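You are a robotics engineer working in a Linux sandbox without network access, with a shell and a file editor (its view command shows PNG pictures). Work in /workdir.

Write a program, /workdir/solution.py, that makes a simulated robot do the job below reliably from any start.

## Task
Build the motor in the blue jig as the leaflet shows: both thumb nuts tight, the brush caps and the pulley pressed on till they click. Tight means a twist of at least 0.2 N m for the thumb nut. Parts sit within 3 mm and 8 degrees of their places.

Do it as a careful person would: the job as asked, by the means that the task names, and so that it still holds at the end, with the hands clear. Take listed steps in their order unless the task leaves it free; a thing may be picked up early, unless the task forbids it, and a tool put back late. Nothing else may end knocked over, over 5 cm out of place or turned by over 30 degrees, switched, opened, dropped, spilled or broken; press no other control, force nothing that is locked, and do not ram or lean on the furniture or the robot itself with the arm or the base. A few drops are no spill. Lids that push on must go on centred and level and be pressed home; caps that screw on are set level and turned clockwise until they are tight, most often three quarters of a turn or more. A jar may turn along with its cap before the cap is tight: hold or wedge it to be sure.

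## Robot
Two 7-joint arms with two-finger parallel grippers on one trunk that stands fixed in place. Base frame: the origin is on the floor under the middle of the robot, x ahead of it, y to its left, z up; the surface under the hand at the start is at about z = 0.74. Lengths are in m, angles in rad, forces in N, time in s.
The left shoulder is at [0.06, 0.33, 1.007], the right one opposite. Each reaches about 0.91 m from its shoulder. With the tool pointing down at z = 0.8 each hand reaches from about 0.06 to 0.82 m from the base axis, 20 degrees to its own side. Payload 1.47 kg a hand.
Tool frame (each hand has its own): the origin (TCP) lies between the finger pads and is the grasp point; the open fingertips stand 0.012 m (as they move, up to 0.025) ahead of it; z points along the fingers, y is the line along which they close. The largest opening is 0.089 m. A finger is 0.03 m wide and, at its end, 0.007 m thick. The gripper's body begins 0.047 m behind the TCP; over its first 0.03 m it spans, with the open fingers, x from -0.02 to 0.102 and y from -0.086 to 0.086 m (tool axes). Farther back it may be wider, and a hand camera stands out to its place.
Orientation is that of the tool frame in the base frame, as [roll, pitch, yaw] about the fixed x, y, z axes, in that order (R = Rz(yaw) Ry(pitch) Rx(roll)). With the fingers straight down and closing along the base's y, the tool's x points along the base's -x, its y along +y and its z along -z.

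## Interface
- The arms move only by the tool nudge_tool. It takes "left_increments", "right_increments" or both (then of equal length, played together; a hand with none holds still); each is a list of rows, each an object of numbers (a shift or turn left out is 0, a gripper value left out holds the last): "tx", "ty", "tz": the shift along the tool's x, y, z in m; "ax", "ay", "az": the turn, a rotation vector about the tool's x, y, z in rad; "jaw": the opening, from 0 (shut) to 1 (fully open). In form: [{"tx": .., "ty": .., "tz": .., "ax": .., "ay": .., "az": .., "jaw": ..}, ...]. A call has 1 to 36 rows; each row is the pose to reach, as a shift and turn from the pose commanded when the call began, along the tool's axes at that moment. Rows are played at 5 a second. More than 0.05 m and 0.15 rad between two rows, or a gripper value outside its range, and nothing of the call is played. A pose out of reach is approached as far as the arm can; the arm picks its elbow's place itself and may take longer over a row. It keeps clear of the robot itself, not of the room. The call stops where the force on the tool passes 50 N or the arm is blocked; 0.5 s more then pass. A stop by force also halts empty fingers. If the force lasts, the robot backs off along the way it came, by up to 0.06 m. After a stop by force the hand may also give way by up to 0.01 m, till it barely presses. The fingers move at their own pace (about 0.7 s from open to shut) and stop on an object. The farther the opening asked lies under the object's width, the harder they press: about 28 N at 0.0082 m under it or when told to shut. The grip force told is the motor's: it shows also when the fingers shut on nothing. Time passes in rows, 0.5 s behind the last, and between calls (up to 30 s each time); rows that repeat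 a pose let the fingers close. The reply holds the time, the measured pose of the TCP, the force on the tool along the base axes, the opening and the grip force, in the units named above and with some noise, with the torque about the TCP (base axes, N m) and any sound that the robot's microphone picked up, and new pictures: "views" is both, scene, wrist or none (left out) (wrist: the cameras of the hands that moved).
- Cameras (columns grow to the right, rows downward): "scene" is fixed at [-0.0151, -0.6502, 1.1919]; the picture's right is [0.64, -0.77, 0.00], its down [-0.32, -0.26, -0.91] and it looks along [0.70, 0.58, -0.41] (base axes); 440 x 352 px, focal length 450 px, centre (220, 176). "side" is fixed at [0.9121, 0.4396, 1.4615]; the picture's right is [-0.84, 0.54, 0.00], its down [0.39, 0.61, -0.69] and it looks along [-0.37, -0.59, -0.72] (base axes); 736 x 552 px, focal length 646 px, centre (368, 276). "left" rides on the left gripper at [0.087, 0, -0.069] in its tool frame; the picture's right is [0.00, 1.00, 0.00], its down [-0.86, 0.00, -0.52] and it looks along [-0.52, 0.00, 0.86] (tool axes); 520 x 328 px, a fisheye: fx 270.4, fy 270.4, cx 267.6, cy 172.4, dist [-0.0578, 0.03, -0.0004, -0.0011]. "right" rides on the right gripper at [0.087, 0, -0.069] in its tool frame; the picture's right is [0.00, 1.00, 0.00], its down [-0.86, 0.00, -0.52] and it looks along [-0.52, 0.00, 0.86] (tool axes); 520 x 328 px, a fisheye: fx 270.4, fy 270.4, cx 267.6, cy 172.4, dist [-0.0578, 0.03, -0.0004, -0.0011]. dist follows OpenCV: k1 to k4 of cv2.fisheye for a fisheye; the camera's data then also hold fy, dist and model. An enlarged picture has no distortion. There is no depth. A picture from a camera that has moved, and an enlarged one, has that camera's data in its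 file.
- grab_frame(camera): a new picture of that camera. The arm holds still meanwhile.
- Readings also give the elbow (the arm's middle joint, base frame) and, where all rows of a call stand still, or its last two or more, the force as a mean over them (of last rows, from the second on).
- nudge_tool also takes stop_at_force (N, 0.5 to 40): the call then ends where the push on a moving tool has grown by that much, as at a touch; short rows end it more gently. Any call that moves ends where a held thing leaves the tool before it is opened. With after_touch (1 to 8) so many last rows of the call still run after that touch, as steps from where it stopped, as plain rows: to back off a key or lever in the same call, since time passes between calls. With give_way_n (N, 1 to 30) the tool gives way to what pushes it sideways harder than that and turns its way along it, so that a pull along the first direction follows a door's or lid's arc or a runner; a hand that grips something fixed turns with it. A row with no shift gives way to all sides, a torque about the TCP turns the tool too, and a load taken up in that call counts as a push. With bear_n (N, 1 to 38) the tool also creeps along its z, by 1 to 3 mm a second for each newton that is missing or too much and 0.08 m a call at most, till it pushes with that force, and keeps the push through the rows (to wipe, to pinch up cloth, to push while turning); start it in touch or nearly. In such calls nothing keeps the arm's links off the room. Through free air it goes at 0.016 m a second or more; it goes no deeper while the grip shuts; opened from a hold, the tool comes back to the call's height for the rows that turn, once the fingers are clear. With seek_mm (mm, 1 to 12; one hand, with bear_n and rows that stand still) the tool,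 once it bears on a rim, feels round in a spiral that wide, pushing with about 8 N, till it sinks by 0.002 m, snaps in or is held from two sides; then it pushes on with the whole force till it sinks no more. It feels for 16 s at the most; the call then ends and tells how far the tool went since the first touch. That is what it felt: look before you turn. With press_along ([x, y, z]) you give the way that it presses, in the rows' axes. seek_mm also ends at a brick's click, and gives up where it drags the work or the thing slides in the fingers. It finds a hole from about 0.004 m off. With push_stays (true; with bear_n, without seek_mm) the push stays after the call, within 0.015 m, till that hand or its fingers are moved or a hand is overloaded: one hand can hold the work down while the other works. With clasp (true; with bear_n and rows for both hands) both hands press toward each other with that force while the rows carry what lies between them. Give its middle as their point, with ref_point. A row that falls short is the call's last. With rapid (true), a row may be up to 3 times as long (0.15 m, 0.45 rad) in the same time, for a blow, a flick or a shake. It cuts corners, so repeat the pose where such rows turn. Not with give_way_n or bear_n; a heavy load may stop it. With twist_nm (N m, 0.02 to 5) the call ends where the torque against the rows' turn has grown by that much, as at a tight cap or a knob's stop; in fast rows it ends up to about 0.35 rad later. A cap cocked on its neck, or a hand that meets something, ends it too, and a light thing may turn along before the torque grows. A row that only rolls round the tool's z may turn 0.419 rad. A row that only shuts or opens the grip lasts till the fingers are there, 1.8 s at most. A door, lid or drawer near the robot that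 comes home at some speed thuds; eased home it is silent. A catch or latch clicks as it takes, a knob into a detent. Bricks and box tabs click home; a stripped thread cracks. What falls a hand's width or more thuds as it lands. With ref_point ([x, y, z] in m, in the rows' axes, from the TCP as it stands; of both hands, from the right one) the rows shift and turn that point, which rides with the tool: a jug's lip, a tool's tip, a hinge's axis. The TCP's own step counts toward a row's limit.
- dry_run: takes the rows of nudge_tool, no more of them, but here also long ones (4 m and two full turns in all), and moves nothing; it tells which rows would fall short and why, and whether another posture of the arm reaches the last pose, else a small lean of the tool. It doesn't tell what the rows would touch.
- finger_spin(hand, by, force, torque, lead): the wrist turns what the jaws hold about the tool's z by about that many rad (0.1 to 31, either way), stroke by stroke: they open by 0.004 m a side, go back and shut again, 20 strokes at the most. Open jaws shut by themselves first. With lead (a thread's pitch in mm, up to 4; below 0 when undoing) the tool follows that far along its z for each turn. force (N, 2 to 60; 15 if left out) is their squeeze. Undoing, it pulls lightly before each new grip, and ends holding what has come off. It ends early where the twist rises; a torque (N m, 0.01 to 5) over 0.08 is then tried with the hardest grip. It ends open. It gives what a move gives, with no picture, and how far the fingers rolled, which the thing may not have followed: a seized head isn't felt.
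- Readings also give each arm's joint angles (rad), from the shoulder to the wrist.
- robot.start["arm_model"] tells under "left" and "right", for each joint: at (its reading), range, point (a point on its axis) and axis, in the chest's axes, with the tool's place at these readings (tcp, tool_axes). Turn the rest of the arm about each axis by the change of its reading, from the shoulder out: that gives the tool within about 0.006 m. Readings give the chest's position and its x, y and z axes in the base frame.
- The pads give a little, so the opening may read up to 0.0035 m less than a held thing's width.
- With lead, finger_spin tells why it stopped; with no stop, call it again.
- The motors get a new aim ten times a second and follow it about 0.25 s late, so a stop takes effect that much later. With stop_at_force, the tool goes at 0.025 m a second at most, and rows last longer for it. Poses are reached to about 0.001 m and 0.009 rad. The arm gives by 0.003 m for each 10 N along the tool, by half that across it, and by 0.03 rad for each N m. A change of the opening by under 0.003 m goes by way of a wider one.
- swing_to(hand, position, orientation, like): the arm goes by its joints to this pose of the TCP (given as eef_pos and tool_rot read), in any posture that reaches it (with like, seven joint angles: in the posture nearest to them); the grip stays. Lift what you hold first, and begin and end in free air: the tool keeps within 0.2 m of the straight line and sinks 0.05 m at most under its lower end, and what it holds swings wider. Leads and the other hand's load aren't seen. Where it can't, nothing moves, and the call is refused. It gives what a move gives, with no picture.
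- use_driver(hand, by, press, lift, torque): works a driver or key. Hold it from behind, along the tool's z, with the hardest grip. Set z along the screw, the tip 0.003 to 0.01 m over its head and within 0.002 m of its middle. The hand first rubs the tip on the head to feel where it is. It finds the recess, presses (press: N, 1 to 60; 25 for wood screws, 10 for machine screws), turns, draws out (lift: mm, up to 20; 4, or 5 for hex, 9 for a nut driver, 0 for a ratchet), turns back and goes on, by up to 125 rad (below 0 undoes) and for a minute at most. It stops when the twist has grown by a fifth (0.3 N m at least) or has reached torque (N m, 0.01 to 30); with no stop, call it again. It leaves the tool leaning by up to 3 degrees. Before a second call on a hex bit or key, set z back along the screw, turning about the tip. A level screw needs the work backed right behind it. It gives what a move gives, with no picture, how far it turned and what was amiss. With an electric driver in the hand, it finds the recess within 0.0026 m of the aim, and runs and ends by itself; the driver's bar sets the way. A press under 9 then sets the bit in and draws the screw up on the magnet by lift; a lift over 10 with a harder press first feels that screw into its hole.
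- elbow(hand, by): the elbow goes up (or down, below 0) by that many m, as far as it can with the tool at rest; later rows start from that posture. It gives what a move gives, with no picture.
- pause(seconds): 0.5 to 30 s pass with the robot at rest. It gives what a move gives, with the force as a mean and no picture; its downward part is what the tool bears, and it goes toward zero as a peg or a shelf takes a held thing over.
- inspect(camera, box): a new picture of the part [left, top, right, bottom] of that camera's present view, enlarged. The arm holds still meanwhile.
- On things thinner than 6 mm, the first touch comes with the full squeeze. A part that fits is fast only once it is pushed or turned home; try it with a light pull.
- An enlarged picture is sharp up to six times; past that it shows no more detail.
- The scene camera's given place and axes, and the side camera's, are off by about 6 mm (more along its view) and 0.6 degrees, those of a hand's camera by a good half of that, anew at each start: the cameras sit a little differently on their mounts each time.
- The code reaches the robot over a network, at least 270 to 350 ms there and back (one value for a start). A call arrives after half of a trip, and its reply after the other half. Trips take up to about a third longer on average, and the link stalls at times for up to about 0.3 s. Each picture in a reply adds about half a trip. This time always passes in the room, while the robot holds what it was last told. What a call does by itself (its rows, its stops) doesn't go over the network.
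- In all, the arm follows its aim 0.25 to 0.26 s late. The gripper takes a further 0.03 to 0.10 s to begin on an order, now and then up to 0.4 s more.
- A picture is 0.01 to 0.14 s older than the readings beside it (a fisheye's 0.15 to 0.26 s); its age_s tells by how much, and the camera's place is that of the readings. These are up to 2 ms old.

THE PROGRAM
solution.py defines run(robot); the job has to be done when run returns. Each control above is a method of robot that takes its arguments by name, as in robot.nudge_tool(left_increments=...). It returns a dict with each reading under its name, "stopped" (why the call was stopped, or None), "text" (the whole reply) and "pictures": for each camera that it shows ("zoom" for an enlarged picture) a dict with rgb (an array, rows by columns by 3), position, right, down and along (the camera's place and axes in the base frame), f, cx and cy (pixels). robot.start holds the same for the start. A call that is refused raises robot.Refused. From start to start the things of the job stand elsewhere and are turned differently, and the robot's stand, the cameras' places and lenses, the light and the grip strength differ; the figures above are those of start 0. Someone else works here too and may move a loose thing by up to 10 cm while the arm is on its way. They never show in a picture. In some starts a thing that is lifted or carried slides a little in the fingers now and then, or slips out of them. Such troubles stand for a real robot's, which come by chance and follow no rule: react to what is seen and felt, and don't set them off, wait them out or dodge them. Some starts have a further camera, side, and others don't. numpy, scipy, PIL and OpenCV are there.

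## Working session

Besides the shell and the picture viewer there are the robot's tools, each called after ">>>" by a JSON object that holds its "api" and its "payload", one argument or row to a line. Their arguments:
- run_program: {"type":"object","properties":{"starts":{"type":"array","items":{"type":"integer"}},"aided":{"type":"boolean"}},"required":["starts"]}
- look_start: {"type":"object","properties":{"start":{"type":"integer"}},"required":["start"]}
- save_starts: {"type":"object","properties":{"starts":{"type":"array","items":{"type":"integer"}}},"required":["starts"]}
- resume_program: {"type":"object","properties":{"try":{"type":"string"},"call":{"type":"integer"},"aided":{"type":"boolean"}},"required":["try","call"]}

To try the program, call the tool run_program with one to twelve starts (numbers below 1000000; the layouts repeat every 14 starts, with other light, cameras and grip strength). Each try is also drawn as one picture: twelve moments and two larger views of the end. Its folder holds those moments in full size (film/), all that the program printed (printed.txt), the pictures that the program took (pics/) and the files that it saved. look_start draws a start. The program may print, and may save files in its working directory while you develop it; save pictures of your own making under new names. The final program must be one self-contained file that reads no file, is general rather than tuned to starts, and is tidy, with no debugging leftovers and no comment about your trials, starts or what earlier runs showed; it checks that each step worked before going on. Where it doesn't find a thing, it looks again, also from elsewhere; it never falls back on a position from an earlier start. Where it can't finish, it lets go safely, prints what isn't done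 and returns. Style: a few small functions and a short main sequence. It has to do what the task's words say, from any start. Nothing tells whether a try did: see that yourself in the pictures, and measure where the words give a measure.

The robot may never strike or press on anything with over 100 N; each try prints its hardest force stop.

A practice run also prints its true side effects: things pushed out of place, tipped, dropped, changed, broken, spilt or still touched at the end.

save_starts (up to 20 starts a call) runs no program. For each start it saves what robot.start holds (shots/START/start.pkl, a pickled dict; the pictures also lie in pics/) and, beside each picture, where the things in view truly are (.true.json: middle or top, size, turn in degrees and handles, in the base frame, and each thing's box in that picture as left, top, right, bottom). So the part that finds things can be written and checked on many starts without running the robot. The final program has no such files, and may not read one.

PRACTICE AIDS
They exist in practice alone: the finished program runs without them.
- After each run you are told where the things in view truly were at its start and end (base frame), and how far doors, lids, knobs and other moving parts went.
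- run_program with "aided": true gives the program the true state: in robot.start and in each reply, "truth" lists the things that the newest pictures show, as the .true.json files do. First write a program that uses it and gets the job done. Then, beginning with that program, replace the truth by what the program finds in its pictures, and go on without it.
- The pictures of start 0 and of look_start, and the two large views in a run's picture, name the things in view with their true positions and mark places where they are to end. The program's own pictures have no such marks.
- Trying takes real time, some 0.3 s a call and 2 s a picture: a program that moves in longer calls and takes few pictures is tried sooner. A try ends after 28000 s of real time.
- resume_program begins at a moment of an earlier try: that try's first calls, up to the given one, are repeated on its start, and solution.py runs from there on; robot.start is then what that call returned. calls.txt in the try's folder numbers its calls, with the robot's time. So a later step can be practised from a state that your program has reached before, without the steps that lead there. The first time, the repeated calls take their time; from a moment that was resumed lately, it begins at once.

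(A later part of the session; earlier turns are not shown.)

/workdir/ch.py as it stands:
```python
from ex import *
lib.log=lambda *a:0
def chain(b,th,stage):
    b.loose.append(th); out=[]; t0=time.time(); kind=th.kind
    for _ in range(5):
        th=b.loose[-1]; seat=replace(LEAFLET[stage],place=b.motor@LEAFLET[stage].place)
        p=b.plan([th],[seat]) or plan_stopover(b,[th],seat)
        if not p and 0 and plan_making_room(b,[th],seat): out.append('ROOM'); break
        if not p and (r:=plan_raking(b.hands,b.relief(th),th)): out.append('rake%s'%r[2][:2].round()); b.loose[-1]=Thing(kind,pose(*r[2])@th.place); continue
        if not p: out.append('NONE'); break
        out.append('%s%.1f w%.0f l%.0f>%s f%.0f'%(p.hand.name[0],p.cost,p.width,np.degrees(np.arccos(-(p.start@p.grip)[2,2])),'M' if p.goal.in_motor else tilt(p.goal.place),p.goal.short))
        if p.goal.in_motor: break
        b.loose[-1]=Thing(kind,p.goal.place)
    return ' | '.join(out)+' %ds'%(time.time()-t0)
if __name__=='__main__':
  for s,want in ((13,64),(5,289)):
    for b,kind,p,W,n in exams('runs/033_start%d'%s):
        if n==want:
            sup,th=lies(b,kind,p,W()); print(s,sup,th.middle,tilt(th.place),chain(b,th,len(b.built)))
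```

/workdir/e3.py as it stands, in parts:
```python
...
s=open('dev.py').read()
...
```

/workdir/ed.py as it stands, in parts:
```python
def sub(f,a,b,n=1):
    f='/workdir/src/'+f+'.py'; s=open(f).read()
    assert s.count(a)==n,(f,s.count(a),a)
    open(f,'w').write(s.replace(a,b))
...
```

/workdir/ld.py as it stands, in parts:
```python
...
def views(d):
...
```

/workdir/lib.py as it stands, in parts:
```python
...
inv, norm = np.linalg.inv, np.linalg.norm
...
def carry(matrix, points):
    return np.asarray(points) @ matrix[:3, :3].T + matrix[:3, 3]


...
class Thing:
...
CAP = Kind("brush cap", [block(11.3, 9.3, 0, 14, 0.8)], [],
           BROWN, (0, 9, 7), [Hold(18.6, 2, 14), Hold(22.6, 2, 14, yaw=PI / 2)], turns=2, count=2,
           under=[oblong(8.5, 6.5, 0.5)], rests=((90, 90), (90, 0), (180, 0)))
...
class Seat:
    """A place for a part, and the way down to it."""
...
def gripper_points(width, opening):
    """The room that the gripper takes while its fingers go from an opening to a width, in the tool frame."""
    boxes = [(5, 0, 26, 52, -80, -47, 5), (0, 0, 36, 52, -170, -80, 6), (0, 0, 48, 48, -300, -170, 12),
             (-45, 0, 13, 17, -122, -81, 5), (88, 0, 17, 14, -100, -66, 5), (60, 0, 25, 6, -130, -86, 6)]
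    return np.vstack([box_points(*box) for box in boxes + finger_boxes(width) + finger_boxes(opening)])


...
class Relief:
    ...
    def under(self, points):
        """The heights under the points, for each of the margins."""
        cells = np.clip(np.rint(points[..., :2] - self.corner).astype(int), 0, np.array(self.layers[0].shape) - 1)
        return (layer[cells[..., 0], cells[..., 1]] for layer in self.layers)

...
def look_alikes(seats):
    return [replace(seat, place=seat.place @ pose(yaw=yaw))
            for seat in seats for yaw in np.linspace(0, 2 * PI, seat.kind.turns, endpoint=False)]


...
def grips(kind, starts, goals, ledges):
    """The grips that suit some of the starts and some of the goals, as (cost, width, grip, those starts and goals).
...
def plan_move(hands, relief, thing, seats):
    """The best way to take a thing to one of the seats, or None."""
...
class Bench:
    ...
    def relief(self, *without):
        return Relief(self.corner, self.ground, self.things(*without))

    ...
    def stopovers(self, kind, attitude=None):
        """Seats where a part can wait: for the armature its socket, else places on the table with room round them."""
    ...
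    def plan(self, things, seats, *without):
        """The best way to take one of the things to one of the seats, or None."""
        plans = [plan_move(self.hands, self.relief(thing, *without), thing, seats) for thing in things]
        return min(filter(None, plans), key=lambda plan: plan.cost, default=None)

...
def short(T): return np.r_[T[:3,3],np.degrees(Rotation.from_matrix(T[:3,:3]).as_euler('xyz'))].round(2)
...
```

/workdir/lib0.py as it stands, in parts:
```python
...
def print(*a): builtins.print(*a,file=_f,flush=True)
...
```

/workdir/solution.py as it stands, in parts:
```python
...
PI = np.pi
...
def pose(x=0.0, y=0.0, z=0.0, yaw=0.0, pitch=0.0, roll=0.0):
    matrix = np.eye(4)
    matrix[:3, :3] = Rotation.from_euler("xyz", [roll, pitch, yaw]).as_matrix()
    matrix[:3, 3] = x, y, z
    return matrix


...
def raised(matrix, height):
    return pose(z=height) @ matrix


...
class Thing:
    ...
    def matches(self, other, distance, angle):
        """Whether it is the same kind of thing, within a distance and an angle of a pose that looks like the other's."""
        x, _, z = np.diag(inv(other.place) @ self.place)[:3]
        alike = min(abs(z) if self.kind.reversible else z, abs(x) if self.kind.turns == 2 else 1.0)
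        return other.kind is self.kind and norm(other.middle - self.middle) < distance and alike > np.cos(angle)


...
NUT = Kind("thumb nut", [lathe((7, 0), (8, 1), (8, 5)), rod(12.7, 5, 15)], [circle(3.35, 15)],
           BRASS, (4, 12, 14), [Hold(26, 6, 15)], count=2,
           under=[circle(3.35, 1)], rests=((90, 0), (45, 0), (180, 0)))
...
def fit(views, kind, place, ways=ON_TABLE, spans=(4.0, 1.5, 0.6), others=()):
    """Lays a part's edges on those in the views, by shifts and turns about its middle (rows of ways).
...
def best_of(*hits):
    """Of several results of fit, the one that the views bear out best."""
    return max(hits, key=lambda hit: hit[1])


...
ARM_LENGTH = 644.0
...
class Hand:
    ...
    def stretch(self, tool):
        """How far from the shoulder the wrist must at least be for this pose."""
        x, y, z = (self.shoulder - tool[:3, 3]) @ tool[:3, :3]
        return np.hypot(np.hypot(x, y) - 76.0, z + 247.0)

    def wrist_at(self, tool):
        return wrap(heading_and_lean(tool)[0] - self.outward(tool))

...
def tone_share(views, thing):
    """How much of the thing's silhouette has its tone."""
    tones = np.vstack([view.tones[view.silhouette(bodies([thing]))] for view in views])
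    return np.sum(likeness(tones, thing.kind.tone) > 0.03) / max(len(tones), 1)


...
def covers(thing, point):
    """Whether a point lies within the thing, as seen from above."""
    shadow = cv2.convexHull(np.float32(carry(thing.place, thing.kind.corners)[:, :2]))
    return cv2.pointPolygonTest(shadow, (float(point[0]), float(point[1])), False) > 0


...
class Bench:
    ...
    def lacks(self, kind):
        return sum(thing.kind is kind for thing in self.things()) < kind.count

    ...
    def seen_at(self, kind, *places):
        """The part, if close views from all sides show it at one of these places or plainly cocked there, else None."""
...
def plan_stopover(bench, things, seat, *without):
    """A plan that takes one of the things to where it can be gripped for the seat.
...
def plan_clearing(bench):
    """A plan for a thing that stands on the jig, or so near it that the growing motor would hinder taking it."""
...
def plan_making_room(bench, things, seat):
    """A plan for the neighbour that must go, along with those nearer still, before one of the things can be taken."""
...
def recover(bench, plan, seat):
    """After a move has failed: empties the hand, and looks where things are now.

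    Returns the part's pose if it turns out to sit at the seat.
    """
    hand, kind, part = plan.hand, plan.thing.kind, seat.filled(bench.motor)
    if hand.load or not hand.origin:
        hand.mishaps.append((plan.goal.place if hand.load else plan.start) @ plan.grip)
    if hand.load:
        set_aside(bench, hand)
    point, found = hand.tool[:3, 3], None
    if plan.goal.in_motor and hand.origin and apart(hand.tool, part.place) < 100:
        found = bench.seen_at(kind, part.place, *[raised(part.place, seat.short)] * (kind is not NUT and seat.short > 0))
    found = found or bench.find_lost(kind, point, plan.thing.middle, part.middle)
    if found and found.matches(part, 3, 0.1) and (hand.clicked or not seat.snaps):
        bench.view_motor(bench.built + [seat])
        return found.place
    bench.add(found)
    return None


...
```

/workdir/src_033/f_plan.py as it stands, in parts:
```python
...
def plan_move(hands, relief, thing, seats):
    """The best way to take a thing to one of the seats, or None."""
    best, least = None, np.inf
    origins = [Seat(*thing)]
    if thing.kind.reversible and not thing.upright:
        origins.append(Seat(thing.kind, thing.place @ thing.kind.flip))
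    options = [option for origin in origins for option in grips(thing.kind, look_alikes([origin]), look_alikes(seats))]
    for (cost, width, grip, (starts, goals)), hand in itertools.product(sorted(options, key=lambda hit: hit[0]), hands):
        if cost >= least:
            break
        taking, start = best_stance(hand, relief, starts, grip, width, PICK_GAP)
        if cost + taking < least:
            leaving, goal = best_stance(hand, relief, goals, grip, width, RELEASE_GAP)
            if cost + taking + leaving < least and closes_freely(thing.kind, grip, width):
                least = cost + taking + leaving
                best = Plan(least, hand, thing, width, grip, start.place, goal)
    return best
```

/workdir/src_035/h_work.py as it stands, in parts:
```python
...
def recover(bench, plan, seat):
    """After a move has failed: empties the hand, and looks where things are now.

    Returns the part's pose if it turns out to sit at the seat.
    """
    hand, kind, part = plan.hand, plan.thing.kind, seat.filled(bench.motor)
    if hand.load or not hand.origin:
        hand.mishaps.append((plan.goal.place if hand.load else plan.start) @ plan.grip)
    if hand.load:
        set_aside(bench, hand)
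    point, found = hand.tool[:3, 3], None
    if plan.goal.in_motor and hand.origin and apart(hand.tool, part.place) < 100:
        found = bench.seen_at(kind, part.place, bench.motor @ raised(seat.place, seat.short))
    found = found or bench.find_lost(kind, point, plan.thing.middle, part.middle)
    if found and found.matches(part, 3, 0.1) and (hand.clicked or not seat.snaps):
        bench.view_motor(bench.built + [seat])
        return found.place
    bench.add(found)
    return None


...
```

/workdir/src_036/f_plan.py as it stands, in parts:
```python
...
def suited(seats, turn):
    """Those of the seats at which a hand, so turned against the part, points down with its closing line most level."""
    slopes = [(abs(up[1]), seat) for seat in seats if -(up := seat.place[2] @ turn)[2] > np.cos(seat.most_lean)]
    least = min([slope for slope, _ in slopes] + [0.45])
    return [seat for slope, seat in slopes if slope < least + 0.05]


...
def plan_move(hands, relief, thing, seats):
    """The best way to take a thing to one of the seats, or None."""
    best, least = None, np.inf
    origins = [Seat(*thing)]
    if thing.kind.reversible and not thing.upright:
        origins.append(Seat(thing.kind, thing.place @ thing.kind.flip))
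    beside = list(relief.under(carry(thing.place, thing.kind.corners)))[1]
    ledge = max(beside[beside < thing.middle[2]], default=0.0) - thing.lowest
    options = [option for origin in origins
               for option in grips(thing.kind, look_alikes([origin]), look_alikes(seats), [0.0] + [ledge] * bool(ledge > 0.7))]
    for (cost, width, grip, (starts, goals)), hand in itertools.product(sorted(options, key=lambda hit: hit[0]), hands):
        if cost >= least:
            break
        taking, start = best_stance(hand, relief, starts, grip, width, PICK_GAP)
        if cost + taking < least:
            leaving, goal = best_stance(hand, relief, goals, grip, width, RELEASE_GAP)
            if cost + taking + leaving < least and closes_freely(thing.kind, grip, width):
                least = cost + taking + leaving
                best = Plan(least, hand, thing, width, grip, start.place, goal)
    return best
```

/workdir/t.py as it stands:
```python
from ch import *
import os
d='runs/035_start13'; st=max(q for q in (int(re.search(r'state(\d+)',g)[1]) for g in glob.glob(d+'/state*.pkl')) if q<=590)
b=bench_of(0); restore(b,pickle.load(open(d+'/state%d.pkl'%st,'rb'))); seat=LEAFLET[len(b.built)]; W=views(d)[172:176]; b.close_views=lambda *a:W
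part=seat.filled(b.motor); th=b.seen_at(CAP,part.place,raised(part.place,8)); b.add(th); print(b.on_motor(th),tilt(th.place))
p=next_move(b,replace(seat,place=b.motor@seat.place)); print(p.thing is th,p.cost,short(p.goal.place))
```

```bash
cd /workdir && sed -i '$d' t.py && cat >> t.py <<'E'
rel=b.relief(th); S=b.stopovers(CAP); seat=replace(seat,place=b.motor@seat.place)
print('to',(p:=b.plan([th],S)) and p.cost,'on',[(q:=plan_move(b.hands,rel,Thing(CAP,s.place),[seat])) and round(q.cost,1) for s in S[:3]])
print(short(inv(b.motor)@th.place))
for cost,w,g,(A,G) in sorted(grips(CAP,look_alikes([Seat(*th)]),look_alikes(S),[0.]),key=lambda h:h[0])[:40:2]:
    for a in A[:1]:
        Q=gripper_points(w,w+10); P=carry(a.place@g,Q); dd=P[:,2]-next(rel.under(P)); print(round(cost,1),w,short(g),dd.min().round(1),Q[dd.argmin()],carry(inv(b.motor),P[dd.argmin()]).round())
E
OMP_NUM_THREADS=1 python3 t.py | head -14
```

```text
True 32
to None on [np.float64(5.7), np.float64(5.5), np.float64(5.4)]
[ -0.59 -41.02  85.03  32.41   1.14  89.47]
2.8 22.6 [ -0.     7.    27.22 180.     0.    90.  ] -21.0 [-12.27  23.3   24.5 ] [  6. -18.  84.]
3.0 22.6 [ -0.    -3.69  28.94 180.   -10.    90.  ] -18.8 [-4.09 23.3  24.5 ] [  5. -18.  86.]
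3.4 22.6 [  0.    12.    26.95 180.     0.    90.  ] -20.0 [-15.   23.3  24.5] [  3. -18.  85.]
3.4 22.6 [ -0.    -6.48  25.8  180.   -20.    90.  ] -24.6 [-9.55 23.3  24.5 ] [  5. -18.  80.]
3.6 22.6 [ -0.     0.92  30.41 180.   -30.    90.  ] -19.5 [-9.  29.8 15.5] [  6. -11.  95.]
3.7 22.6 [ -0.    -0.81  29.41 180.   -30.    90.  ] -20.7 [-15.   23.3  24.5] [  1. -18.  84.]
3.7 22.6 [ -0.    -0.41  29.61 180.   -20.    90.  ] -22.5 [-15.   23.3  24.5] [  6. -18.  83.]
3.8 22.6 [ -0.    -3.41  27.91 180.   -30.    90.  ] -23.3 [-15.   23.3  24.5] [  3. -18.  82.]
3.9 22.6 [ -0.   -10.18  25.44 180.   -10.    90.  ] -24.8 [-15.    18.3   24.95] [ 16. -23.  72.]
4.0 22.6 [ -0.     2.18  31.25 180.   -20.    90.  ] -19.7 [-15.   23.3  24.5] [  4. -18.  85.]
4.1 22.6 [ -0.     9.47  24.41 180.    30.    90.  ] -20.4 [-1.29 29.8  15.5 ] [  5. -11.  95.]
```

```bash
cd /workdir && sed -i 's/for slope, _ in slopes\] + \[0.45\])/for slope, _ in slopes] + [0.55])/' src/f_plan.py && python3 build.py && OMP_NUM_THREADS=1 python3 t.py | grep -v ' 22.6 \[' | head -8; awk 'length>125 {print FILENAME": "$0}' src/*.py | grep -v '#dev'
```

```text
True 32
to None on [np.float64(5.7), np.float64(5.5), np.float64(5.4)]
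[ -0.59 -41.02  85.03  32.41   1.14  89.47]
src/e_find.py:     place = max((fit(views[:3], kind, pose(*spot, yaw) @ attitude, spans=(span,)) for yaw in yaws), key=lambda hit: hit[1])[0]
src/f_plan.py:     return cost + (hand.wrist_at(tool) / PI) ** 4 + 2 * (hand.stretch(high) / ARM_LENGTH) ** 6 + (220 / hand.stretch(tool)) ** 4
src/f_plan.py:                for option in grips(thing.kind, look_alikes([origin]), look_alikes(seats), [0.0] + [ledge] * bool(ledge > 0.7))]
src/g_bench.py:         for width, rows, away in ((320, (-220, -100, 20, 130), True), (320, (-170, -40), False), (400, (-160, -40, 80), True)):
src/g_bench.py:                 if merit > 0.55 and inside and self.lacks(kind) and not any(covers(other, thing.middle) for other in self.loose):
src/g_bench.py:         ground, known = (list(Relief(self.corner, self.ground, things).under(chart.grid))[1] for things in ((), self.things()))
src/g_bench.py:                 if support > (0.5 if thing.matches(Thing(kind, place), 2.5, 0.07) else 0.75) and tone_share(views, thing) > 0.1:
src/h_work.py:     if plan := (not bench.built and plan_clearing(bench)) or bench.plan(things, [seat]) or plan_stopover(bench, things, seat):
src/h_work.py:     place, support = best_of(*(fit([view], seat.guide, expected, SHIFTS[:2], (span, 1, 0.5), screens) for span in (1.5, 3.5)))
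```

```bash
cd /workdir && sed -i 's/for slope, _ in slopes\] + \[0.55\])/for slope, _ in slopes] + [0.45])/' src/f_plan.py && python3 - <<'E'
from ed import *
sub('e_find','''    place = max((fit(views[:3], kind, pose(*spot, yaw) @ attitude, spans=(span,)) for yaw in yaws), key=lambda hit: hit[1])[0]
''','''    place = best_of(*(fit(views[:3], kind, pose(*spot, yaw) @ attitude, spans=(span,)) for yaw in yaws))[0]
''')
sub('f_plan','''    return cost + (hand.wrist_at(tool) / PI) ** 4 + 2 * (hand.stretch(high) / ARM_LENGTH) ** 6 + (220 / hand.stretch(tool)) ** 4
''','''    strain = 2 * (hand.stretch(high) / ARM_LENGTH) ** 6 + (220 / hand.stretch(tool)) ** 4
    return cost + strain + (hand.wrist_at(tool) / PI) ** 4
''')
sub('f_plan','''    options = [option for origin in origins
               for option in grips(thing.kind, look_alikes([origin]), look_alikes(seats), [0.0] + [ledge] * bool(ledge > 0.7))]
''','''    ledges = (0.0, ledge) if ledge > 0.7 else (0.0,)
    options = [option for origin in origins for option in grips(thing.kind, look_alikes([origin]), look_alikes(seats), ledges)]
'''.replace("origins for option","origins\n               for option"))
sub('g_bench','''(320, (-170, -40), False), (400, (-160, -40, 80), True)):''','''(320, (-170, -40), False),
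                                  (400, (-160, -40, 80), True)):''')
sub('g_bench','''                if merit > 0.55 and inside and self.lacks(kind) and not any(covers(other, thing.middle) for other in self.loose):
''','''                taken = any(covers(other, thing.middle) for other in self.loose)
                if merit > 0.55 and inside and self.lacks(kind) and not taken:
''')
sub('g_bench','''.under(chart.grid))[1] for things in ((), self.things()))''','''.under(chart.grid))[1]
                         for things in ((), self.things()))''')
sub('g_bench','''                if support > (0.5 if thing.matches(Thing(kind, place), 2.5, 0.07) else 0.75) and tone_share(views, thing) > 0.1:
''','''                enough = 0.5 if thing.matches(Thing(kind, place), 2.5, 0.07) else 0.75
                if support > enough and tone_share(views, thing) > 0.1:
''')
sub('h_work','''    if plan := (not bench.built and plan_clearing(bench)) or bench.plan(things, [seat]) or plan_stopover(bench, things, seat):
        return plan
    return plan_making_room(bench, things, seat) if things else None
''','''    if not things:
        return None
    return ((not bench.built and plan_clearing(bench)) or bench.plan(things, [seat])
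            or plan_stopover(bench, things, seat) or plan_making_room(bench, things, seat))
''')
sub('h_work','''(span, 1, 0.5), screens) for span in (1.5, 3.5)))''','''(span, 1, 0.5), screens)
                               for span in (1.5, 3.5)))''')
sub('h_work','''        found = bench.seen_at(kind, part.place, *[raised(part.place, seat.short)] * (kind is not NUT and seat.short > 0))
''','''        found = bench.seen_at(kind, part.place, bench.motor @ raised(seat.place, seat.short))
''')
E
python3 build.py final; OMP_NUM_THREADS=1 python3 mock.py 1 | cut -c1-200 & OMP_NUM_THREADS=1 python3 mock.py 6| cut -c1-200; wait; rm -rf src_036; cp -r src src_036; cp solution.py final_036.py
```

```text
6 cpu 36 t 729 calls 243 pics 95 il ring l 6.8 l10; ze bush l 6.5 l20; ush cap r 5.8 l-0; ush cap r 8.5 l-10 set()
1 cpu 44 t 762 calls 254 pics 99 rmature STOP l 2.6 l-0; il ring r 6.2 l10; ze bush r 5.9 l10; ush cap r 6.1 l-0; ush cap r 6.0 l-0 set()
```

>>> {"api": "run_program", "payload": {
  "starts": [93,94,95,96,97,98,99,100,101,102,103,105]
}}

```text
start 93: the program ran to its end; ended at 960 s after 424 calls; force stops 0; side effects: none; picture: runs/036_start93/film.png
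truly, at the start (base frame, m): studded end bell middle [0.44, 0.014, 0.8], turned -19.0 degrees; bronze bush middle [0.673, 0.342, 0.749], turned -77.0 degrees; bronze bush middle [0.689, -0.026, 0.749], turned -84.0 degrees; oil ring middle [0.585, 0.13, 0.744], turned 77.0 degrees; oil ring middle [0.811, 0.346, 0.744], turned -89.0 degrees; field ring middle [0.418, 0.285, 0.766], turned 141.0 degrees; armature middle [0.374, 0.113, 0.799], turned 94.0 degrees; stud sleeve middle [0.699, 0.197, 0.785], turned -90.0 degrees; stud sleeve middle [0.699, 0.139, 0.785], turned -90.0 degrees; thrust collar middle [0.639, 0.079, 0.744], turned 153.0 degrees; top end bell middle [0.526, -0.162, 0.764], turned 19.0 degrees; thick washer middle [0.383, -0.079, 0.744], turned 126.0 degrees; brush cartridge middle [0.729, 0.035, 0.75], turned -175.0 degrees; thick washer middle [0.73, -0.073, 0.744], turned -127.0 degrees; brush cartridge middle [0.697, -0.199, 0.75], turned 146.0 degrees; thumb nut middle [0.5, 0.221, 0.747], turned 137.0 degrees
truly, at the end (base frame, m): studded end bell middle [0.564, 0.005, 0.81], turned -89.0 degrees; bronze bush middle [0.565, 0.005, 0.767], turned 148.0 degrees; bronze bush middle [0.565, 0.005, 0.856], turned -90.0 degrees; oil ring middle [0.564, 0.005, 0.764], turned 62.0 degrees; oil ring middle [0.564, 0.004, 0.851], turned -127.0 degrees; field ring middle [0.565, 0.005, 0.788], turned 67.0 degrees; armature middle [0.564, 0.005, 0.819], turned 80.0 degrees; stud sleeve middle [0.565, -0.041, 0.799], turned -14.0 degrees; stud sleeve middle [0.563, 0.052, 0.799], turned -118.0 degrees; thrust collar middle [0.564, 0.005, 0.836], turned 125.0 degrees; top end bell middle [0.565, 0.005, 0.832], turned 90.0 degrees; thick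 washer middle [0.564, -0.041, 0.851], turned 109.0 degrees; brush cartridge middle [0.524, 0.004, 0.83], turned 90.0 degrees; thick washer middle [0.564, 0.051, 0.851], turned -147.0 degrees; brush cartridge middle [0.605, 0.005, 0.83], turned 91.0 degrees; thumb nut middle [0.565, -0.041, 0.862], turned 18.0 degrees
The motor is built.

start 94: the program ran to its end; ended at 1519 s after 568 calls; force stops 0; side effects: none; picture: runs/036_start94/film.png
truly, at the start (base frame, m): studded end bell middle [0.472, -0.158, 0.8], turned -38.0 degrees; bronze bush middle [0.377, 0.032, 0.749], turned -9.0 degrees; bronze bush middle [0.794, -0.129, 0.749], turned 106.0 degrees; oil ring middle [0.84, 0.139, 0.744], turned -171.0 degrees; oil ring middle [0.455, 0.15, 0.744], turned -41.0 degrees; field ring middle [0.588, 0.05, 0.766], turned -78.0 degrees; armature middle [0.666, 0.064, 0.799], turned 143.0 degrees; stud sleeve middle [0.749, -0.003, 0.785], turned -90.0 degrees; stud sleeve middle [0.749, -0.061, 0.785], turned -90.0 degrees; thrust collar middle [0.811, -0.299, 0.744], turned -180.0 degrees; top end bell middle [0.522, -0.32, 0.764], turned 45.0 degrees; thick washer middle [0.632, -0.291, 0.744], turned 118.0 degrees; brush cartridge middle [0.688, -0.167, 0.75], turned 171.0 degrees; thick washer middle [0.715, -0.264, 0.744], turned 52.0 degrees; brush cartridge middle [0.648, -0.364, 0.75], turned 5.0 degrees; thumb nut middle [0.744, -0.359, 0.747], turned 52.0 degrees
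truly, at the end (base frame, m): studded end bell middle [0.614, -0.196, 0.81], turned -89.0 degrees; bronze bush middle [0.614, -0.196, 0.767], turned 24.0 degrees; bronze bush middle [0.614, -0.196, 0.856], turned 96.0 degrees; oil ring middle [0.614, -0.195, 0.851], turned 160.0 degrees; oil ring middle [0.614, -0.195, 0.764], turned -38.0 degrees; field ring middle [0.614, -0.195, 0.788], turned -49.0 degrees; armature middle [0.614, -0.195, 0.819], turned 178.0 degrees; stud sleeve middle [0.613, -0.149, 0.799], turned -162.0 degrees; stud sleeve middle [0.615, -0.242, 0.799], turned -149.0 degrees; thrust collar middle [0.614, -0.195, 0.836], turned 166.0 degrees; top end bell middle [0.614, -0.196, 0.832], turned 90.0 degrees; thick washer middle [0.613, -0.15, 0.851], turned 35.0 degrees; brush cartridge middle [0.573, -0.195, 0.83], turned -90.0 degrees; thick washer middle [0.615, -0.242, 0.851], turned 67.0 degrees; brush cartridge middle [0.655, -0.195, 0.83], turned 90.0 degrees; thumb nut middle [0.615, -0.242, 0.862], turned -49.0 degrees
Looking again, as the oil ring is not where it was.
Looking again, as the thick washer slipped out of the fingers.
The motor is built.

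start 95: the program ran to its end; ended at 1069 s after 454 calls; force stops 0; side effects: none; picture: runs/036_start95/film.png
truly, at the start (base frame, m): studded end bell middle [0.424, -0.058, 0.8], turned -67.0 degrees; bronze bush middle [0.598, 0.074, 0.749], turned -142.0 degrees; bronze bush middle [0.539, 0.021, 0.749], turned -92.0 degrees; oil ring middle [0.764, 0.209, 0.744], turned -115.0 degrees; oil ring middle [0.361, 0.147, 0.744], turned 107.0 degrees; field ring middle [0.49, 0.141, 0.766], turned 59.0 degrees; armature middle [0.608, 0.136, 0.799], turned 112.0 degrees; stud sleeve middle [0.699, 0.097, 0.785], turned -90.0 degrees; stud sleeve middle [0.699, 0.039, 0.785], turned -90.0 degrees; thrust collar middle [0.659, 0.104, 0.744], turned 115.0 degrees; top end bell middle [0.452, -0.215, 0.764], turned 98.0 degrees; thick washer middle [0.47, -0.362, 0.744], turned 85.0 degrees; brush cartridge middle [0.613, -0.176, 0.75], turned -52.0 degrees; thick washer middle [0.492, -0.319, 0.744], turned 180.0 degrees; brush cartridge middle [0.641, -0.116, 0.75], turned 171.0 degrees; thumb nut middle [0.688, -0.269, 0.747], turned 117.0 degrees
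truly, at the end (base frame, m): studded end bell middle [0.565, -0.095, 0.81], turned -90.0 degrees; bronze bush middle [0.565, -0.096, 0.856], turned -133.0 degrees; bronze bush middle [0.564, -0.095, 0.767], turned -16.0 degrees; oil ring middle [0.565, -0.096, 0.851], turned -143.0 degrees; oil ring middle [0.564, -0.096, 0.764], turned 108.0 degrees; field ring middle [0.564, -0.095, 0.788], turned 13.0 degrees; armature middle [0.564, -0.096, 0.819], turned 81.0 degrees; stud sleeve middle [0.565, -0.049, 0.799], turned 165.0 degrees; stud sleeve middle [0.564, -0.141, 0.799], turned -75.0 degrees; thrust collar middle [0.564, -0.095, 0.836], turned 54.0 degrees; top end bell middle [0.564, -0.096, 0.832], turned 89.0 degrees; thick washer middle [0.566, -0.05, 0.851], turned 124.0 degrees; brush cartridge middle [0.524, -0.095, 0.83], turned 89.0 degrees; thick washer middle [0.564, -0.142, 0.851], turned -169.0 degrees; brush cartridge middle [0.606, -0.096, 0.83], turned -91.0 degrees; thumb nut middle [0.565, -0.049, 0.862], turned -162.0 degrees
The motor is built.

start 96: the program ran to its end; ended at 1507 s after 532 calls; force stops 0; side effects: none; picture: runs/036_start96/film.png
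truly, at the start (base frame, m): studded end bell middle [0.463, 0.077, 0.8], turned -99.0 degrees; bronze bush middle [0.567, 0.25, 0.749], turned 70.0 degrees; bronze bush middle [0.655, 0.318, 0.749], turned -92.0 degrees; oil ring middle [0.562, 0.193, 0.744], turned -11.0 degrees; oil ring middle [0.788, -0.011, 0.744], turned -141.0 degrees; field ring middle [0.461, 0.229, 0.766], turned -61.0 degrees; armature middle [0.794, 0.208, 0.799], turned -87.0 degrees; stud sleeve middle [0.749, 0.197, 0.785], turned -90.0 degrees; stud sleeve middle [0.749, 0.139, 0.785], turned -90.0 degrees; thrust collar middle [0.715, -0.129, 0.744], turned 141.0 degrees; top end bell middle [0.615, -0.135, 0.764], turned -90.0 degrees; thick washer middle [0.375, -0.059, 0.744], turned -35.0 degrees; brush cartridge middle [0.522, -0.016, 0.75], turned -51.0 degrees; thick washer middle [0.576, -0.267, 0.744], turned 126.0 degrees; brush cartridge middle [0.734, 0.01, 0.75], turned 106.0 degrees; thumb nut middle [0.756, -0.291, 0.747], turned 40.0 degrees
truly, at the end (base frame, m): studded end bell middle [0.614, 0.005, 0.81], turned -90.0 degrees; bronze bush middle [0.615, 0.005, 0.767], turned 11.0 degrees; bronze bush middle [0.615, 0.005, 0.856], turned -122.0 degrees; oil ring middle [0.615, 0.005, 0.764], turned -55.0 degrees; oil ring middle [0.615, 0.004, 0.851], turned -141.0 degrees; field ring middle [0.615, 0.005, 0.788], turned -121.0 degrees; armature middle [0.615, 0.005, 0.819], turned -147.0 degrees; stud sleeve middle [0.614, -0.041, 0.799], turned -120.0 degrees; stud sleeve middle [0.614, 0.051, 0.799], turned -105.0 degrees; thrust collar middle [0.615, 0.005, 0.836], turned 157.0 degrees; top end bell middle [0.615, 0.005, 0.832], turned 90.0 degrees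; thick washer middle [0.615, -0.041, 0.851], turned -52.0 degrees; brush cartridge middle [0.656, 0.004, 0.83], turned 90.0 degrees; thick washer middle [0.615, 0.051, 0.851], turned 154.0 degrees; brush cartridge middle [0.574, 0.005, 0.83], turned 89.0 degrees; thumb nut middle [0.614, 0.051, 0.862], turned 146.0 degrees
Looking again, as the brush cap is not where it was.
The motor is built.

start 97: the program ran to its end; ended at 1108 s after 469 calls; force stops 0; side effects: none; picture: runs/036_start97/film.png
truly, at the start (base frame, m): studded end bell middle [0.597, 0.143, 0.8], turned 172.0 degrees; bronze bush middle [0.401, -0.039, 0.749], turned -3.0 degrees; bronze bush middle [0.44, 0.047, 0.749], turned -102.0 degrees; oil ring middle [0.762, 0.295, 0.744], turned 73.0 degrees; oil ring middle [0.453, -0.006, 0.744], turned 166.0 degrees; field ring middle [0.484, 0.285, 0.766], turned 40.0 degrees; armature middle [0.75, 0.246, 0.799], turned 143.0 degrees; stud sleeve middle [0.699, 0.197, 0.785], turned -90.0 degrees; stud sleeve middle [0.699, 0.139, 0.785], turned -90.0 degrees; thrust collar middle [0.763, -0.112, 0.744], turned -90.0 degrees; top end bell middle [0.541, -0.172, 0.764], turned -85.0 degrees; thick washer middle [0.593, -0.075, 0.744], turned 143.0 degrees; brush cartridge middle [0.713, -0.113, 0.75], turned 174.0 degrees; thick washer middle [0.661, -0.108, 0.744], turned -78.0 degrees; brush cartridge middle [0.451, -0.27, 0.75], turned -101.0 degrees; thumb nut middle [0.466, -0.075, 0.747], turned -172.0 degrees
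truly, at the end (base frame, m): studded end bell middle [0.565, 0.005, 0.81], turned 90.0 degrees; bronze bush middle [0.565, 0.005, 0.856], turned 28.0 degrees; bronze bush middle [0.564, 0.005, 0.767], turned -150.0 degrees; oil ring middle [0.564, 0.004, 0.851], turned 28.0 degrees; oil ring middle [0.565, 0.005, 0.764], turned 150.0 degrees; field ring middle [0.565, 0.005, 0.788], turned -35.0 degrees; armature middle [0.565, 0.005, 0.819], turned 84.0 degrees; stud sleeve middle [0.565, -0.041, 0.799], turned -120.0 degrees; stud sleeve middle [0.564, 0.052, 0.799], turned -12.0 degrees; thrust collar middle [0.565, 0.005, 0.836], turned 16.0 degrees; top end bell middle [0.565, 0.004, 0.832], turned -90.0 degrees; thick washer middle [0.565, -0.041, 0.851], turned 45.0 degrees; brush cartridge middle [0.524, 0.005, 0.83], turned 91.0 degrees; thick washer middle [0.565, 0.051, 0.851], turned -95.0 degrees; brush cartridge middle [0.606, 0.005, 0.83], turned -90.0 degrees; thumb nut middle [0.565, -0.041, 0.862], turned 34.0 degrees
Looking again, as the bronze bush is not where it was.
The motor is built.

start 98: the program ran to its end; ended at 1133 s after 465 calls; force stops 0; side effects: none; picture: runs/036_start98/film.png
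truly, at the start (base frame, m): studded end bell middle [0.621, 0.004, 0.8], turned 106.0 degrees; bronze bush middle [0.52, 0.153, 0.749], turned 7.0 degrees; bronze bush middle [0.482, 0.066, 0.749], turned 126.0 degrees; oil ring middle [0.417, 0.17, 0.744], turned -154.0 degrees; oil ring middle [0.751, 0.118, 0.744], turned -72.0 degrees; field ring middle [0.665, 0.172, 0.766], turned -85.0 degrees; armature middle [0.877, 0.114, 0.799], turned -122.0 degrees; stud sleeve middle [0.699, 0.047, 0.785], turned -90.0 degrees; stud sleeve middle [0.699, -0.011, 0.785], turned -90.0 degrees; thrust collar middle [0.465, -0.168, 0.744], turned -73.0 degrees; top end bell middle [0.577, -0.287, 0.764], turned -77.0 degrees; thick washer middle [0.583, -0.42, 0.744], turned -113.0 degrees; brush cartridge middle [0.502, -0.191, 0.75], turned 106.0 degrees; thick washer middle [0.488, -0.072, 0.744], turned 15.0 degrees; brush cartridge middle [0.758, -0.275, 0.75], turned -170.0 degrees; thumb nut middle [0.714, -0.386, 0.747], turned 18.0 degrees
truly, at the end (base frame, m): studded end bell middle [0.565, -0.145, 0.81], turned 90.0 degrees; bronze bush middle [0.565, -0.146, 0.856], turned -25.0 degrees; bronze bush middle [0.565, -0.146, 0.767], turned 153.0 degrees; oil ring middle [0.564, -0.146, 0.764], turned -155.0 degrees; oil ring middle [0.564, -0.146, 0.851], turned -102.0 degrees; field ring middle [0.565, -0.146, 0.788], turned -145.0 degrees; armature middle [0.565, -0.146, 0.819], turned -106.0 degrees; stud sleeve middle [0.564, -0.1, 0.799], turned -105.0 degrees; stud sleeve middle [0.565, -0.191, 0.799], turned -105.0 degrees; thrust collar middle [0.565, -0.146, 0.836], turned -27.0 degrees; top end bell middle [0.565, -0.146, 0.832], turned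 90.0 degrees; thick washer middle [0.564, -0.192, 0.851], turned -87.0 degrees; brush cartridge middle [0.606, -0.147, 0.83], turned 89.0 degrees; thick washer middle [0.565, -0.1, 0.851], turned -88.0 degrees; brush cartridge middle [0.524, -0.146, 0.83], turned -91.0 degrees; thumb nut middle [0.565, -0.099, 0.862], turned 119.0 degrees
The motor is built.

start 99: the program ran to its end; ended at 1043 s after 452 calls; force stops 0; side effects: none; picture: runs/036_start99/film.png
truly, at the start (base frame, m): studded end bell middle [0.428, 0.032, 0.8], turned 12.0 degrees; bronze bush middle [0.569, 0.092, 0.749], turned 42.0 degrees; bronze bush middle [0.716, 0.007, 0.749], turned -77.0 degrees; oil ring middle [0.748, -0.166, 0.744], turned 29.0 degrees; oil ring middle [0.407, 0.191, 0.744], turned 176.0 degrees; field ring middle [0.554, 0.164, 0.766], turned -122.0 degrees; armature middle [0.536, -0.048, 0.809], turned 121.0 degrees; stud sleeve middle [0.699, 0.147, 0.785], turned -90.0 degrees; stud sleeve middle [0.699, 0.089, 0.785], turned -90.0 degrees; thrust collar middle [0.685, -0.147, 0.744], turned -108.0 degrees; top end bell middle [0.46, -0.232, 0.764], turned -61.0 degrees; thick washer middle [0.357, -0.341, 0.744], turned -86.0 degrees; brush cartridge middle [0.643, -0.241, 0.75], turned 17.0 degrees; thick washer middle [0.428, -0.037, 0.744], turned -156.0 degrees; brush cartridge middle [0.613, 0.075, 0.75], turned 123.0 degrees; thumb nut middle [0.598, -0.33, 0.747], turned 65.0 degrees
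truly, at the end (base frame, m): studded end bell middle [0.565, -0.045, 0.81], turned 90.0 degrees; bronze bush middle [0.565, -0.045, 0.767], turned -1.0 degrees; bronze bush middle [0.565, -0.045, 0.856], turned -112.0 degrees; oil ring middle [0.566, -0.046, 0.851], turned 14.0 degrees; oil ring middle [0.564, -0.045, 0.765], turned 132.0 degrees; field ring middle [0.565, -0.045, 0.788], turned 178.0 degrees; armature middle [0.565, -0.045, 0.819], turned 123.0 degrees; stud sleeve middle [0.565, -0.09, 0.799], turned -150.0 degrees; stud sleeve middle [0.564, 0.001, 0.799], turned -135.0 degrees; thrust collar middle [0.565, -0.045, 0.836], turned -92.0 degrees; top end bell middle [0.565, -0.045, 0.832], turned 90.0 degrees; thick washer middle [0.565, 0.001, 0.851], turned -57.0 degrees; brush cartridge middle [0.606, -0.045, 0.83], turned 90.0 degrees; thick washer middle [0.565, -0.092, 0.851], turned -172.0 degrees; brush cartridge middle [0.524, -0.045, 0.83], turned 89.0 degrees; thumb nut middle [0.565, 0.001, 0.862], turned 131.0 degrees
The motor is built.

start 100: the program ran to its end; ended at 1076 s after 475 calls; force stops 0; side effects: none; picture: runs/036_start100/film.png
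truly, at the start (base frame, m): studded end bell middle [0.425, 0.087, 0.8], turned 112.0 degrees; bronze bush middle [0.517, -0.183, 0.749], turned -121.0 degrees; bronze bush middle [0.688, -0.231, 0.749], turned 60.0 degrees; oil ring middle [0.54, 0.018, 0.744], turned -86.0 degrees; oil ring middle [0.78, 0.217, 0.744], turned 147.0 degrees; field ring middle [0.59, 0.09, 0.766], turned 5.0 degrees; armature middle [0.75, -0.008, 0.799], turned 77.0 degrees; stud sleeve middle [0.699, 0.097, 0.785], turned -90.0 degrees; stud sleeve middle [0.699, 0.039, 0.785], turned -90.0 degrees; thrust collar middle [0.619, -0.205, 0.744], turned -49.0 degrees; top end bell middle [0.443, -0.061, 0.764], turned 77.0 degrees; thick washer middle [0.671, -0.061, 0.744], turned -29.0 degrees; brush cartridge middle [0.552, -0.306, 0.75], turned 82.0 degrees; thick washer middle [0.427, -0.398, 0.744], turned -154.0 degrees; brush cartridge middle [0.443, -0.2, 0.75], turned 8.0 degrees; thumb nut middle [0.764, -0.336, 0.747], turned -64.0 degrees
truly, at the end (base frame, m): studded end bell middle [0.565, -0.096, 0.81], turned 90.0 degrees; bronze bush middle [0.565, -0.096, 0.767], turned -63.0 degrees; bronze bush middle [0.565, -0.096, 0.856], turned 88.0 degrees; oil ring middle [0.564, -0.096, 0.764], turned -100.0 degrees; oil ring middle [0.565, -0.097, 0.851], turned 117.0 degrees; field ring middle [0.565, -0.096, 0.788], turned -49.0 degrees; armature middle [0.565, -0.096, 0.819], turned 122.0 degrees; stud sleeve middle [0.564, -0.05, 0.799], turned 149.0 degrees; stud sleeve middle [0.565, -0.142, 0.799], turned -75.0 degrees; thrust collar middle [0.565, -0.096, 0.836], turned -63.0 degrees; top end bell middle [0.565, -0.096, 0.832], turned 90.0 degrees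; thick washer middle [0.565, -0.05, 0.851], turned -30.0 degrees; brush cartridge middle [0.524, -0.096, 0.83], turned 91.0 degrees; thick washer middle [0.564, -0.142, 0.851], turned -126.0 degrees; brush cartridge middle [0.607, -0.096, 0.83], turned -89.0 degrees; thumb nut middle [0.565, -0.05, 0.862], turned 37.0 degrees
Looking again, as the field ring is not where it was.
The motor is built.

start 101: the program ran to its end; ended at 1094 s after 457 calls; force stops 0; side effects: none; picture: runs/036_start101/film.png
truly, at the start (base frame, m): studded end bell middle [0.422, 0.095, 0.8], turned 25.0 degrees; bronze bush middle [0.516, 0.117, 0.749], turned -18.0 degrees; bronze bush middle [0.533, 0.065, 0.749], turned -71.0 degrees; oil ring middle [0.756, 0.272, 0.744], turned -1.0 degrees; oil ring middle [0.781, 0.176, 0.744], turned -141.0 degrees; field ring middle [0.635, 0.17, 0.766], turned 98.0 degrees; armature middle [0.392, -0.029, 0.799], turned 136.0 degrees; stud sleeve middle [0.699, 0.147, 0.785], turned -90.0 degrees; stud sleeve middle [0.699, 0.089, 0.785], turned -90.0 degrees; thrust collar middle [0.596, 0.031, 0.744], turned -123.0 degrees; top end bell middle [0.453, -0.214, 0.764], turned -159.0 degrees; thick washer middle [0.64, -0.178, 0.744], turned 34.0 degrees; brush cartridge middle [0.468, -0.026, 0.75], turned 97.0 degrees; thick washer middle [0.732, -0.221, 0.744], turned -5.0 degrees; brush cartridge middle [0.502, -0.038, 0.75], turned -157.0 degrees; thumb nut middle [0.57, -0.28, 0.747], turned -149.0 degrees
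truly, at the end (base frame, m): studded end bell middle [0.564, -0.045, 0.81], turned 91.0 degrees; bronze bush middle [0.564, -0.045, 0.767], turned -61.0 degrees; bronze bush middle [0.564, -0.045, 0.856], turned -71.0 degrees; oil ring middle [0.564, -0.045, 0.764], turned -89.0 degrees; oil ring middle [0.564, -0.046, 0.851], turned -156.0 degrees; field ring middle [0.564, -0.045, 0.788], turned 23.0 degrees; armature middle [0.564, -0.045, 0.819], turned 144.0 degrees; stud sleeve middle [0.565, -0.091, 0.799], turned -117.0 degrees; stud sleeve middle [0.563, 0.002, 0.799], turned -27.0 degrees; thrust collar middle [0.564, -0.045, 0.836], turned -105.0 degrees; top end bell middle [0.564, -0.046, 0.832], turned -90.0 degrees; thick washer middle [0.564, -0.091, 0.851], turned 46.0 degrees; brush cartridge middle [0.523, -0.046, 0.83], turned 89.0 degrees; thick washer middle [0.564, 0.001, 0.851], turned -110.0 degrees; brush cartridge middle [0.606, -0.046, 0.83], turned 90.0 degrees; thumb nut middle [0.565, -0.091, 0.862], turned 138.0 degrees
The motor is built.

start 102: the program ran to its end; ended at 1395 s after 578 calls; force stops 0; side effects: none; picture: runs/036_start102/film.png
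truly, at the start (base frame, m): studded end bell middle [0.394, 0.241, 0.8], turned -91.0 degrees; bronze bush middle [0.342, 0.013, 0.749], turned -88.0 degrees; bronze bush middle [0.68, 0.032, 0.749], turned 100.0 degrees; oil ring middle [0.398, -0.003, 0.744], turned 53.0 degrees; oil ring middle [0.597, 0.253, 0.744], turned -65.0 degrees; field ring middle [0.555, 0.134, 0.766], turned -93.0 degrees; armature middle [0.701, 0.341, 0.799], turned -63.0 degrees; stud sleeve middle [0.699, 0.197, 0.785], turned -90.0 degrees; stud sleeve middle [0.699, 0.139, 0.785], turned -90.0 degrees; thrust collar middle [0.524, 0.292, 0.744], turned -15.0 degrees; top end bell middle [0.543, -0.171, 0.764], turned -56.0 degrees; thick washer middle [0.442, -0.333, 0.744], turned 176.0 degrees; brush cartridge middle [0.664, -0.231, 0.75], turned -50.0 degrees; thick washer middle [0.771, -0.289, 0.744], turned 51.0 degrees; brush cartridge middle [0.489, -0.003, 0.75], turned -4.0 degrees; thumb nut middle [0.485, 0.215, 0.747], turned 65.0 degrees
truly, at the end (base frame, m): studded end bell middle [0.564, 0.005, 0.81], turned -90.0 degrees; bronze bush middle [0.564, 0.005, 0.767], turned -112.0 degrees; bronze bush middle [0.564, 0.004, 0.856], turned 105.0 degrees; oil ring middle [0.564, 0.005, 0.764], turned 38.0 degrees; oil ring middle [0.564, 0.005, 0.851], turned -80.0 degrees; field ring middle [0.564, 0.005, 0.788], turned -154.0 degrees; armature middle [0.564, 0.004, 0.819], turned -107.0 degrees; stud sleeve middle [0.565, -0.041, 0.799], turned -14.0 degrees; stud sleeve middle [0.563, 0.051, 0.799], turned -120.0 degrees; thrust collar middle [0.563, 0.005, 0.836], turned -44.0 degrees; top end bell middle [0.564, 0.005, 0.832], turned 90.0 degrees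; thick washer middle [0.564, -0.041, 0.851], turned -154.0 degrees; brush cartridge middle [0.605, 0.005, 0.83], turned -90.0 degrees; thick washer middle [0.564, 0.051, 0.851], turned 97.0 degrees; brush cartridge middle [0.524, 0.004, 0.83], turned -92.0 degrees; thumb nut middle [0.564, -0.041, 0.862], turned -51.0 degrees
Looking again, as the bronze bush slipped out of the fingers.
Looking again, as the thumb nut slipped out of the fingers.
Looking again, as the pulley is not where it was.
The motor is built.

start 103: the program ran to its end; ended at 1345 s after 483 calls; force stops 0; side effects: none; picture: runs/036_start103/film.png
truly, at the start (base frame, m): studded end bell middle [0.381, 0.237, 0.8], turned 161.0 degrees; bronze bush middle [0.422, 0.057, 0.749], turned 12.0 degrees; bronze bush middle [0.714, 0.121, 0.749], turned -15.0 degrees; oil ring middle [0.555, 0.239, 0.744], turned -101.0 degrees; oil ring middle [0.625, 0.17, 0.744], turned -94.0 degrees; field ring middle [0.337, 0.131, 0.766], turned 53.0 degrees; armature middle [0.58, 0.044, 0.809], turned -115.0 degrees; stud sleeve middle [0.699, 0.247, 0.785], turned -90.0 degrees; stud sleeve middle [0.699, 0.189, 0.785], turned -90.0 degrees; thrust collar middle [0.647, 0.012, 0.744], turned -136.0 degrees; top end bell middle [0.429, -0.099, 0.764], turned -87.0 degrees; thick washer middle [0.69, 0.006, 0.744], turned -178.0 degrees; brush cartridge middle [0.496, -0.259, 0.75], turned -79.0 degrees; thick washer middle [0.594, -0.164, 0.744], turned 163.0 degrees; brush cartridge middle [0.622, -0.053, 0.75], turned -33.0 degrees; thumb nut middle [0.751, -0.055, 0.747], turned -50.0 degrees
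truly, at the end (base frame, m): studded end bell middle [0.564, 0.056, 0.81], turned -90.0 degrees; bronze bush middle [0.564, 0.056, 0.767], turned -33.0 degrees; bronze bush middle [0.565, 0.056, 0.856], turned -3.0 degrees; oil ring middle [0.564, 0.057, 0.764], turned -145.0 degrees; oil ring middle [0.564, 0.056, 0.851], turned -109.0 degrees; field ring middle [0.565, 0.057, 0.788], turned 8.0 degrees; armature middle [0.564, 0.056, 0.819], turned -128.0 degrees; stud sleeve middle [0.565, 0.011, 0.799], turned -134.0 degrees; stud sleeve middle [0.564, 0.103, 0.799], turned -30.0 degrees; thrust collar middle [0.564, 0.056, 0.836], turned -134.0 degrees; top end bell middle [0.565, 0.056, 0.832], turned -90.0 degrees; thick washer middle [0.564, 0.102, 0.851], turned -175.0 degrees; brush cartridge middle [0.606, 0.056, 0.83], turned -90.0 degrees; thick washer middle [0.565, 0.01, 0.851], turned 180.0 degrees; brush cartridge middle [0.524, 0.055, 0.83], turned -90.0 degrees; thumb nut middle [0.564, 0.102, 0.862], turned 11.0 degrees
The motor is built.

start 105: the program ran to its end; ended at 1156 s after 494 calls; force stops 0; side effects: none; picture: runs/036_start105/film.png
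truly, at the start (base frame, m): studded end bell middle [0.551, 0.042, 0.8], turned -12.0 degrees; bronze bush middle [0.617, 0.166, 0.749], turned -135.0 degrees; bronze bush middle [0.473, -0.117, 0.749], turned -114.0 degrees; oil ring middle [0.436, 0.065, 0.744], turned 129.0 degrees; oil ring middle [0.549, 0.193, 0.744], turned -24.0 degrees; field ring middle [0.702, -0.103, 0.766], turned -60.0 degrees; armature middle [0.787, 0.227, 0.757], turned 124.0 degrees; stud sleeve middle [0.699, 0.097, 0.785], turned -90.0 degrees; stud sleeve middle [0.699, 0.039, 0.785], turned -90.0 degrees; thrust collar middle [0.758, -0.359, 0.744], turned -45.0 degrees; top end bell middle [0.375, -0.096, 0.764], turned 109.0 degrees; thick washer middle [0.652, -0.384, 0.744], turned -161.0 degrees; brush cartridge middle [0.463, -0.436, 0.75], turned -89.0 degrees; thick washer middle [0.584, -0.336, 0.744], turned -79.0 degrees; brush cartridge middle [0.629, -0.146, 0.75], turned -12.0 degrees; thumb nut middle [0.591, -0.241, 0.747], turned -156.0 degrees
truly, at the end (base frame, m): studded end bell middle [0.565, -0.095, 0.81], turned -90.0 degrees; bronze bush middle [0.565, -0.096, 0.856], turned -158.0 degrees; bronze bush middle [0.564, -0.095, 0.767], turned -45.0 degrees; oil ring middle [0.565, -0.095, 0.764], turned 143.0 degrees; oil ring middle [0.565, -0.096, 0.851], turned -54.0 degrees; field ring middle [0.565, -0.095, 0.788], turned 0.0 degrees; armature middle [0.564, -0.095, 0.819], turned 124.0 degrees; stud sleeve middle [0.565, -0.049, 0.799], turned -104.0 degrees; stud sleeve middle [0.565, -0.141, 0.799], turned -75.0 degrees; thrust collar middle [0.564, -0.095, 0.836], turned 16.0 degrees; top end bell middle [0.565, -0.096, 0.832], turned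 90.0 degrees; thick washer middle [0.565, -0.05, 0.851], turned -102.0 degrees; brush cartridge middle [0.606, -0.096, 0.83], turned -91.0 degrees; thick washer middle [0.565, -0.142, 0.851], turned -65.0 degrees; brush cartridge middle [0.524, -0.095, 0.83], turned 90.0 degrees; thumb nut middle [0.565, -0.049, 0.862], turned -103.0 degrees
The motor is built.
```

```bash
cd /workdir && cmp solution.py final_036.py; ls runs/036_start96 runs/036_start96/film; ls runs/036_start96/pics | tail -4; ls runs/036_start96/pics | wc -l; grep -n -i 'twist' runs/036_start96/calls.txt | cut -c1-260 | sed -n '1p;$p'; tail -3 runs/036_start96/calls.txt | cut -c1-250
```

```text
runs/036_start96:
calls.txt
film
film.png
pics
printed.txt
solution.py

runs/036_start96/film:
00_0s.png
01_40s.png
02_83s.png
03_168s.png
04_240s.png
05_338s.png
06_483s.png
07_669s.png
08_897s.png
09_1131s.png
10_1325s.png
11_1507s.png
581_zoom.json
581_zoom.png
589_zoom.json
589_zoom.png
296
530 1501.7 s nudge_tool
531 1502.1 s inspect
532 1506.9 s nudge_tool
```

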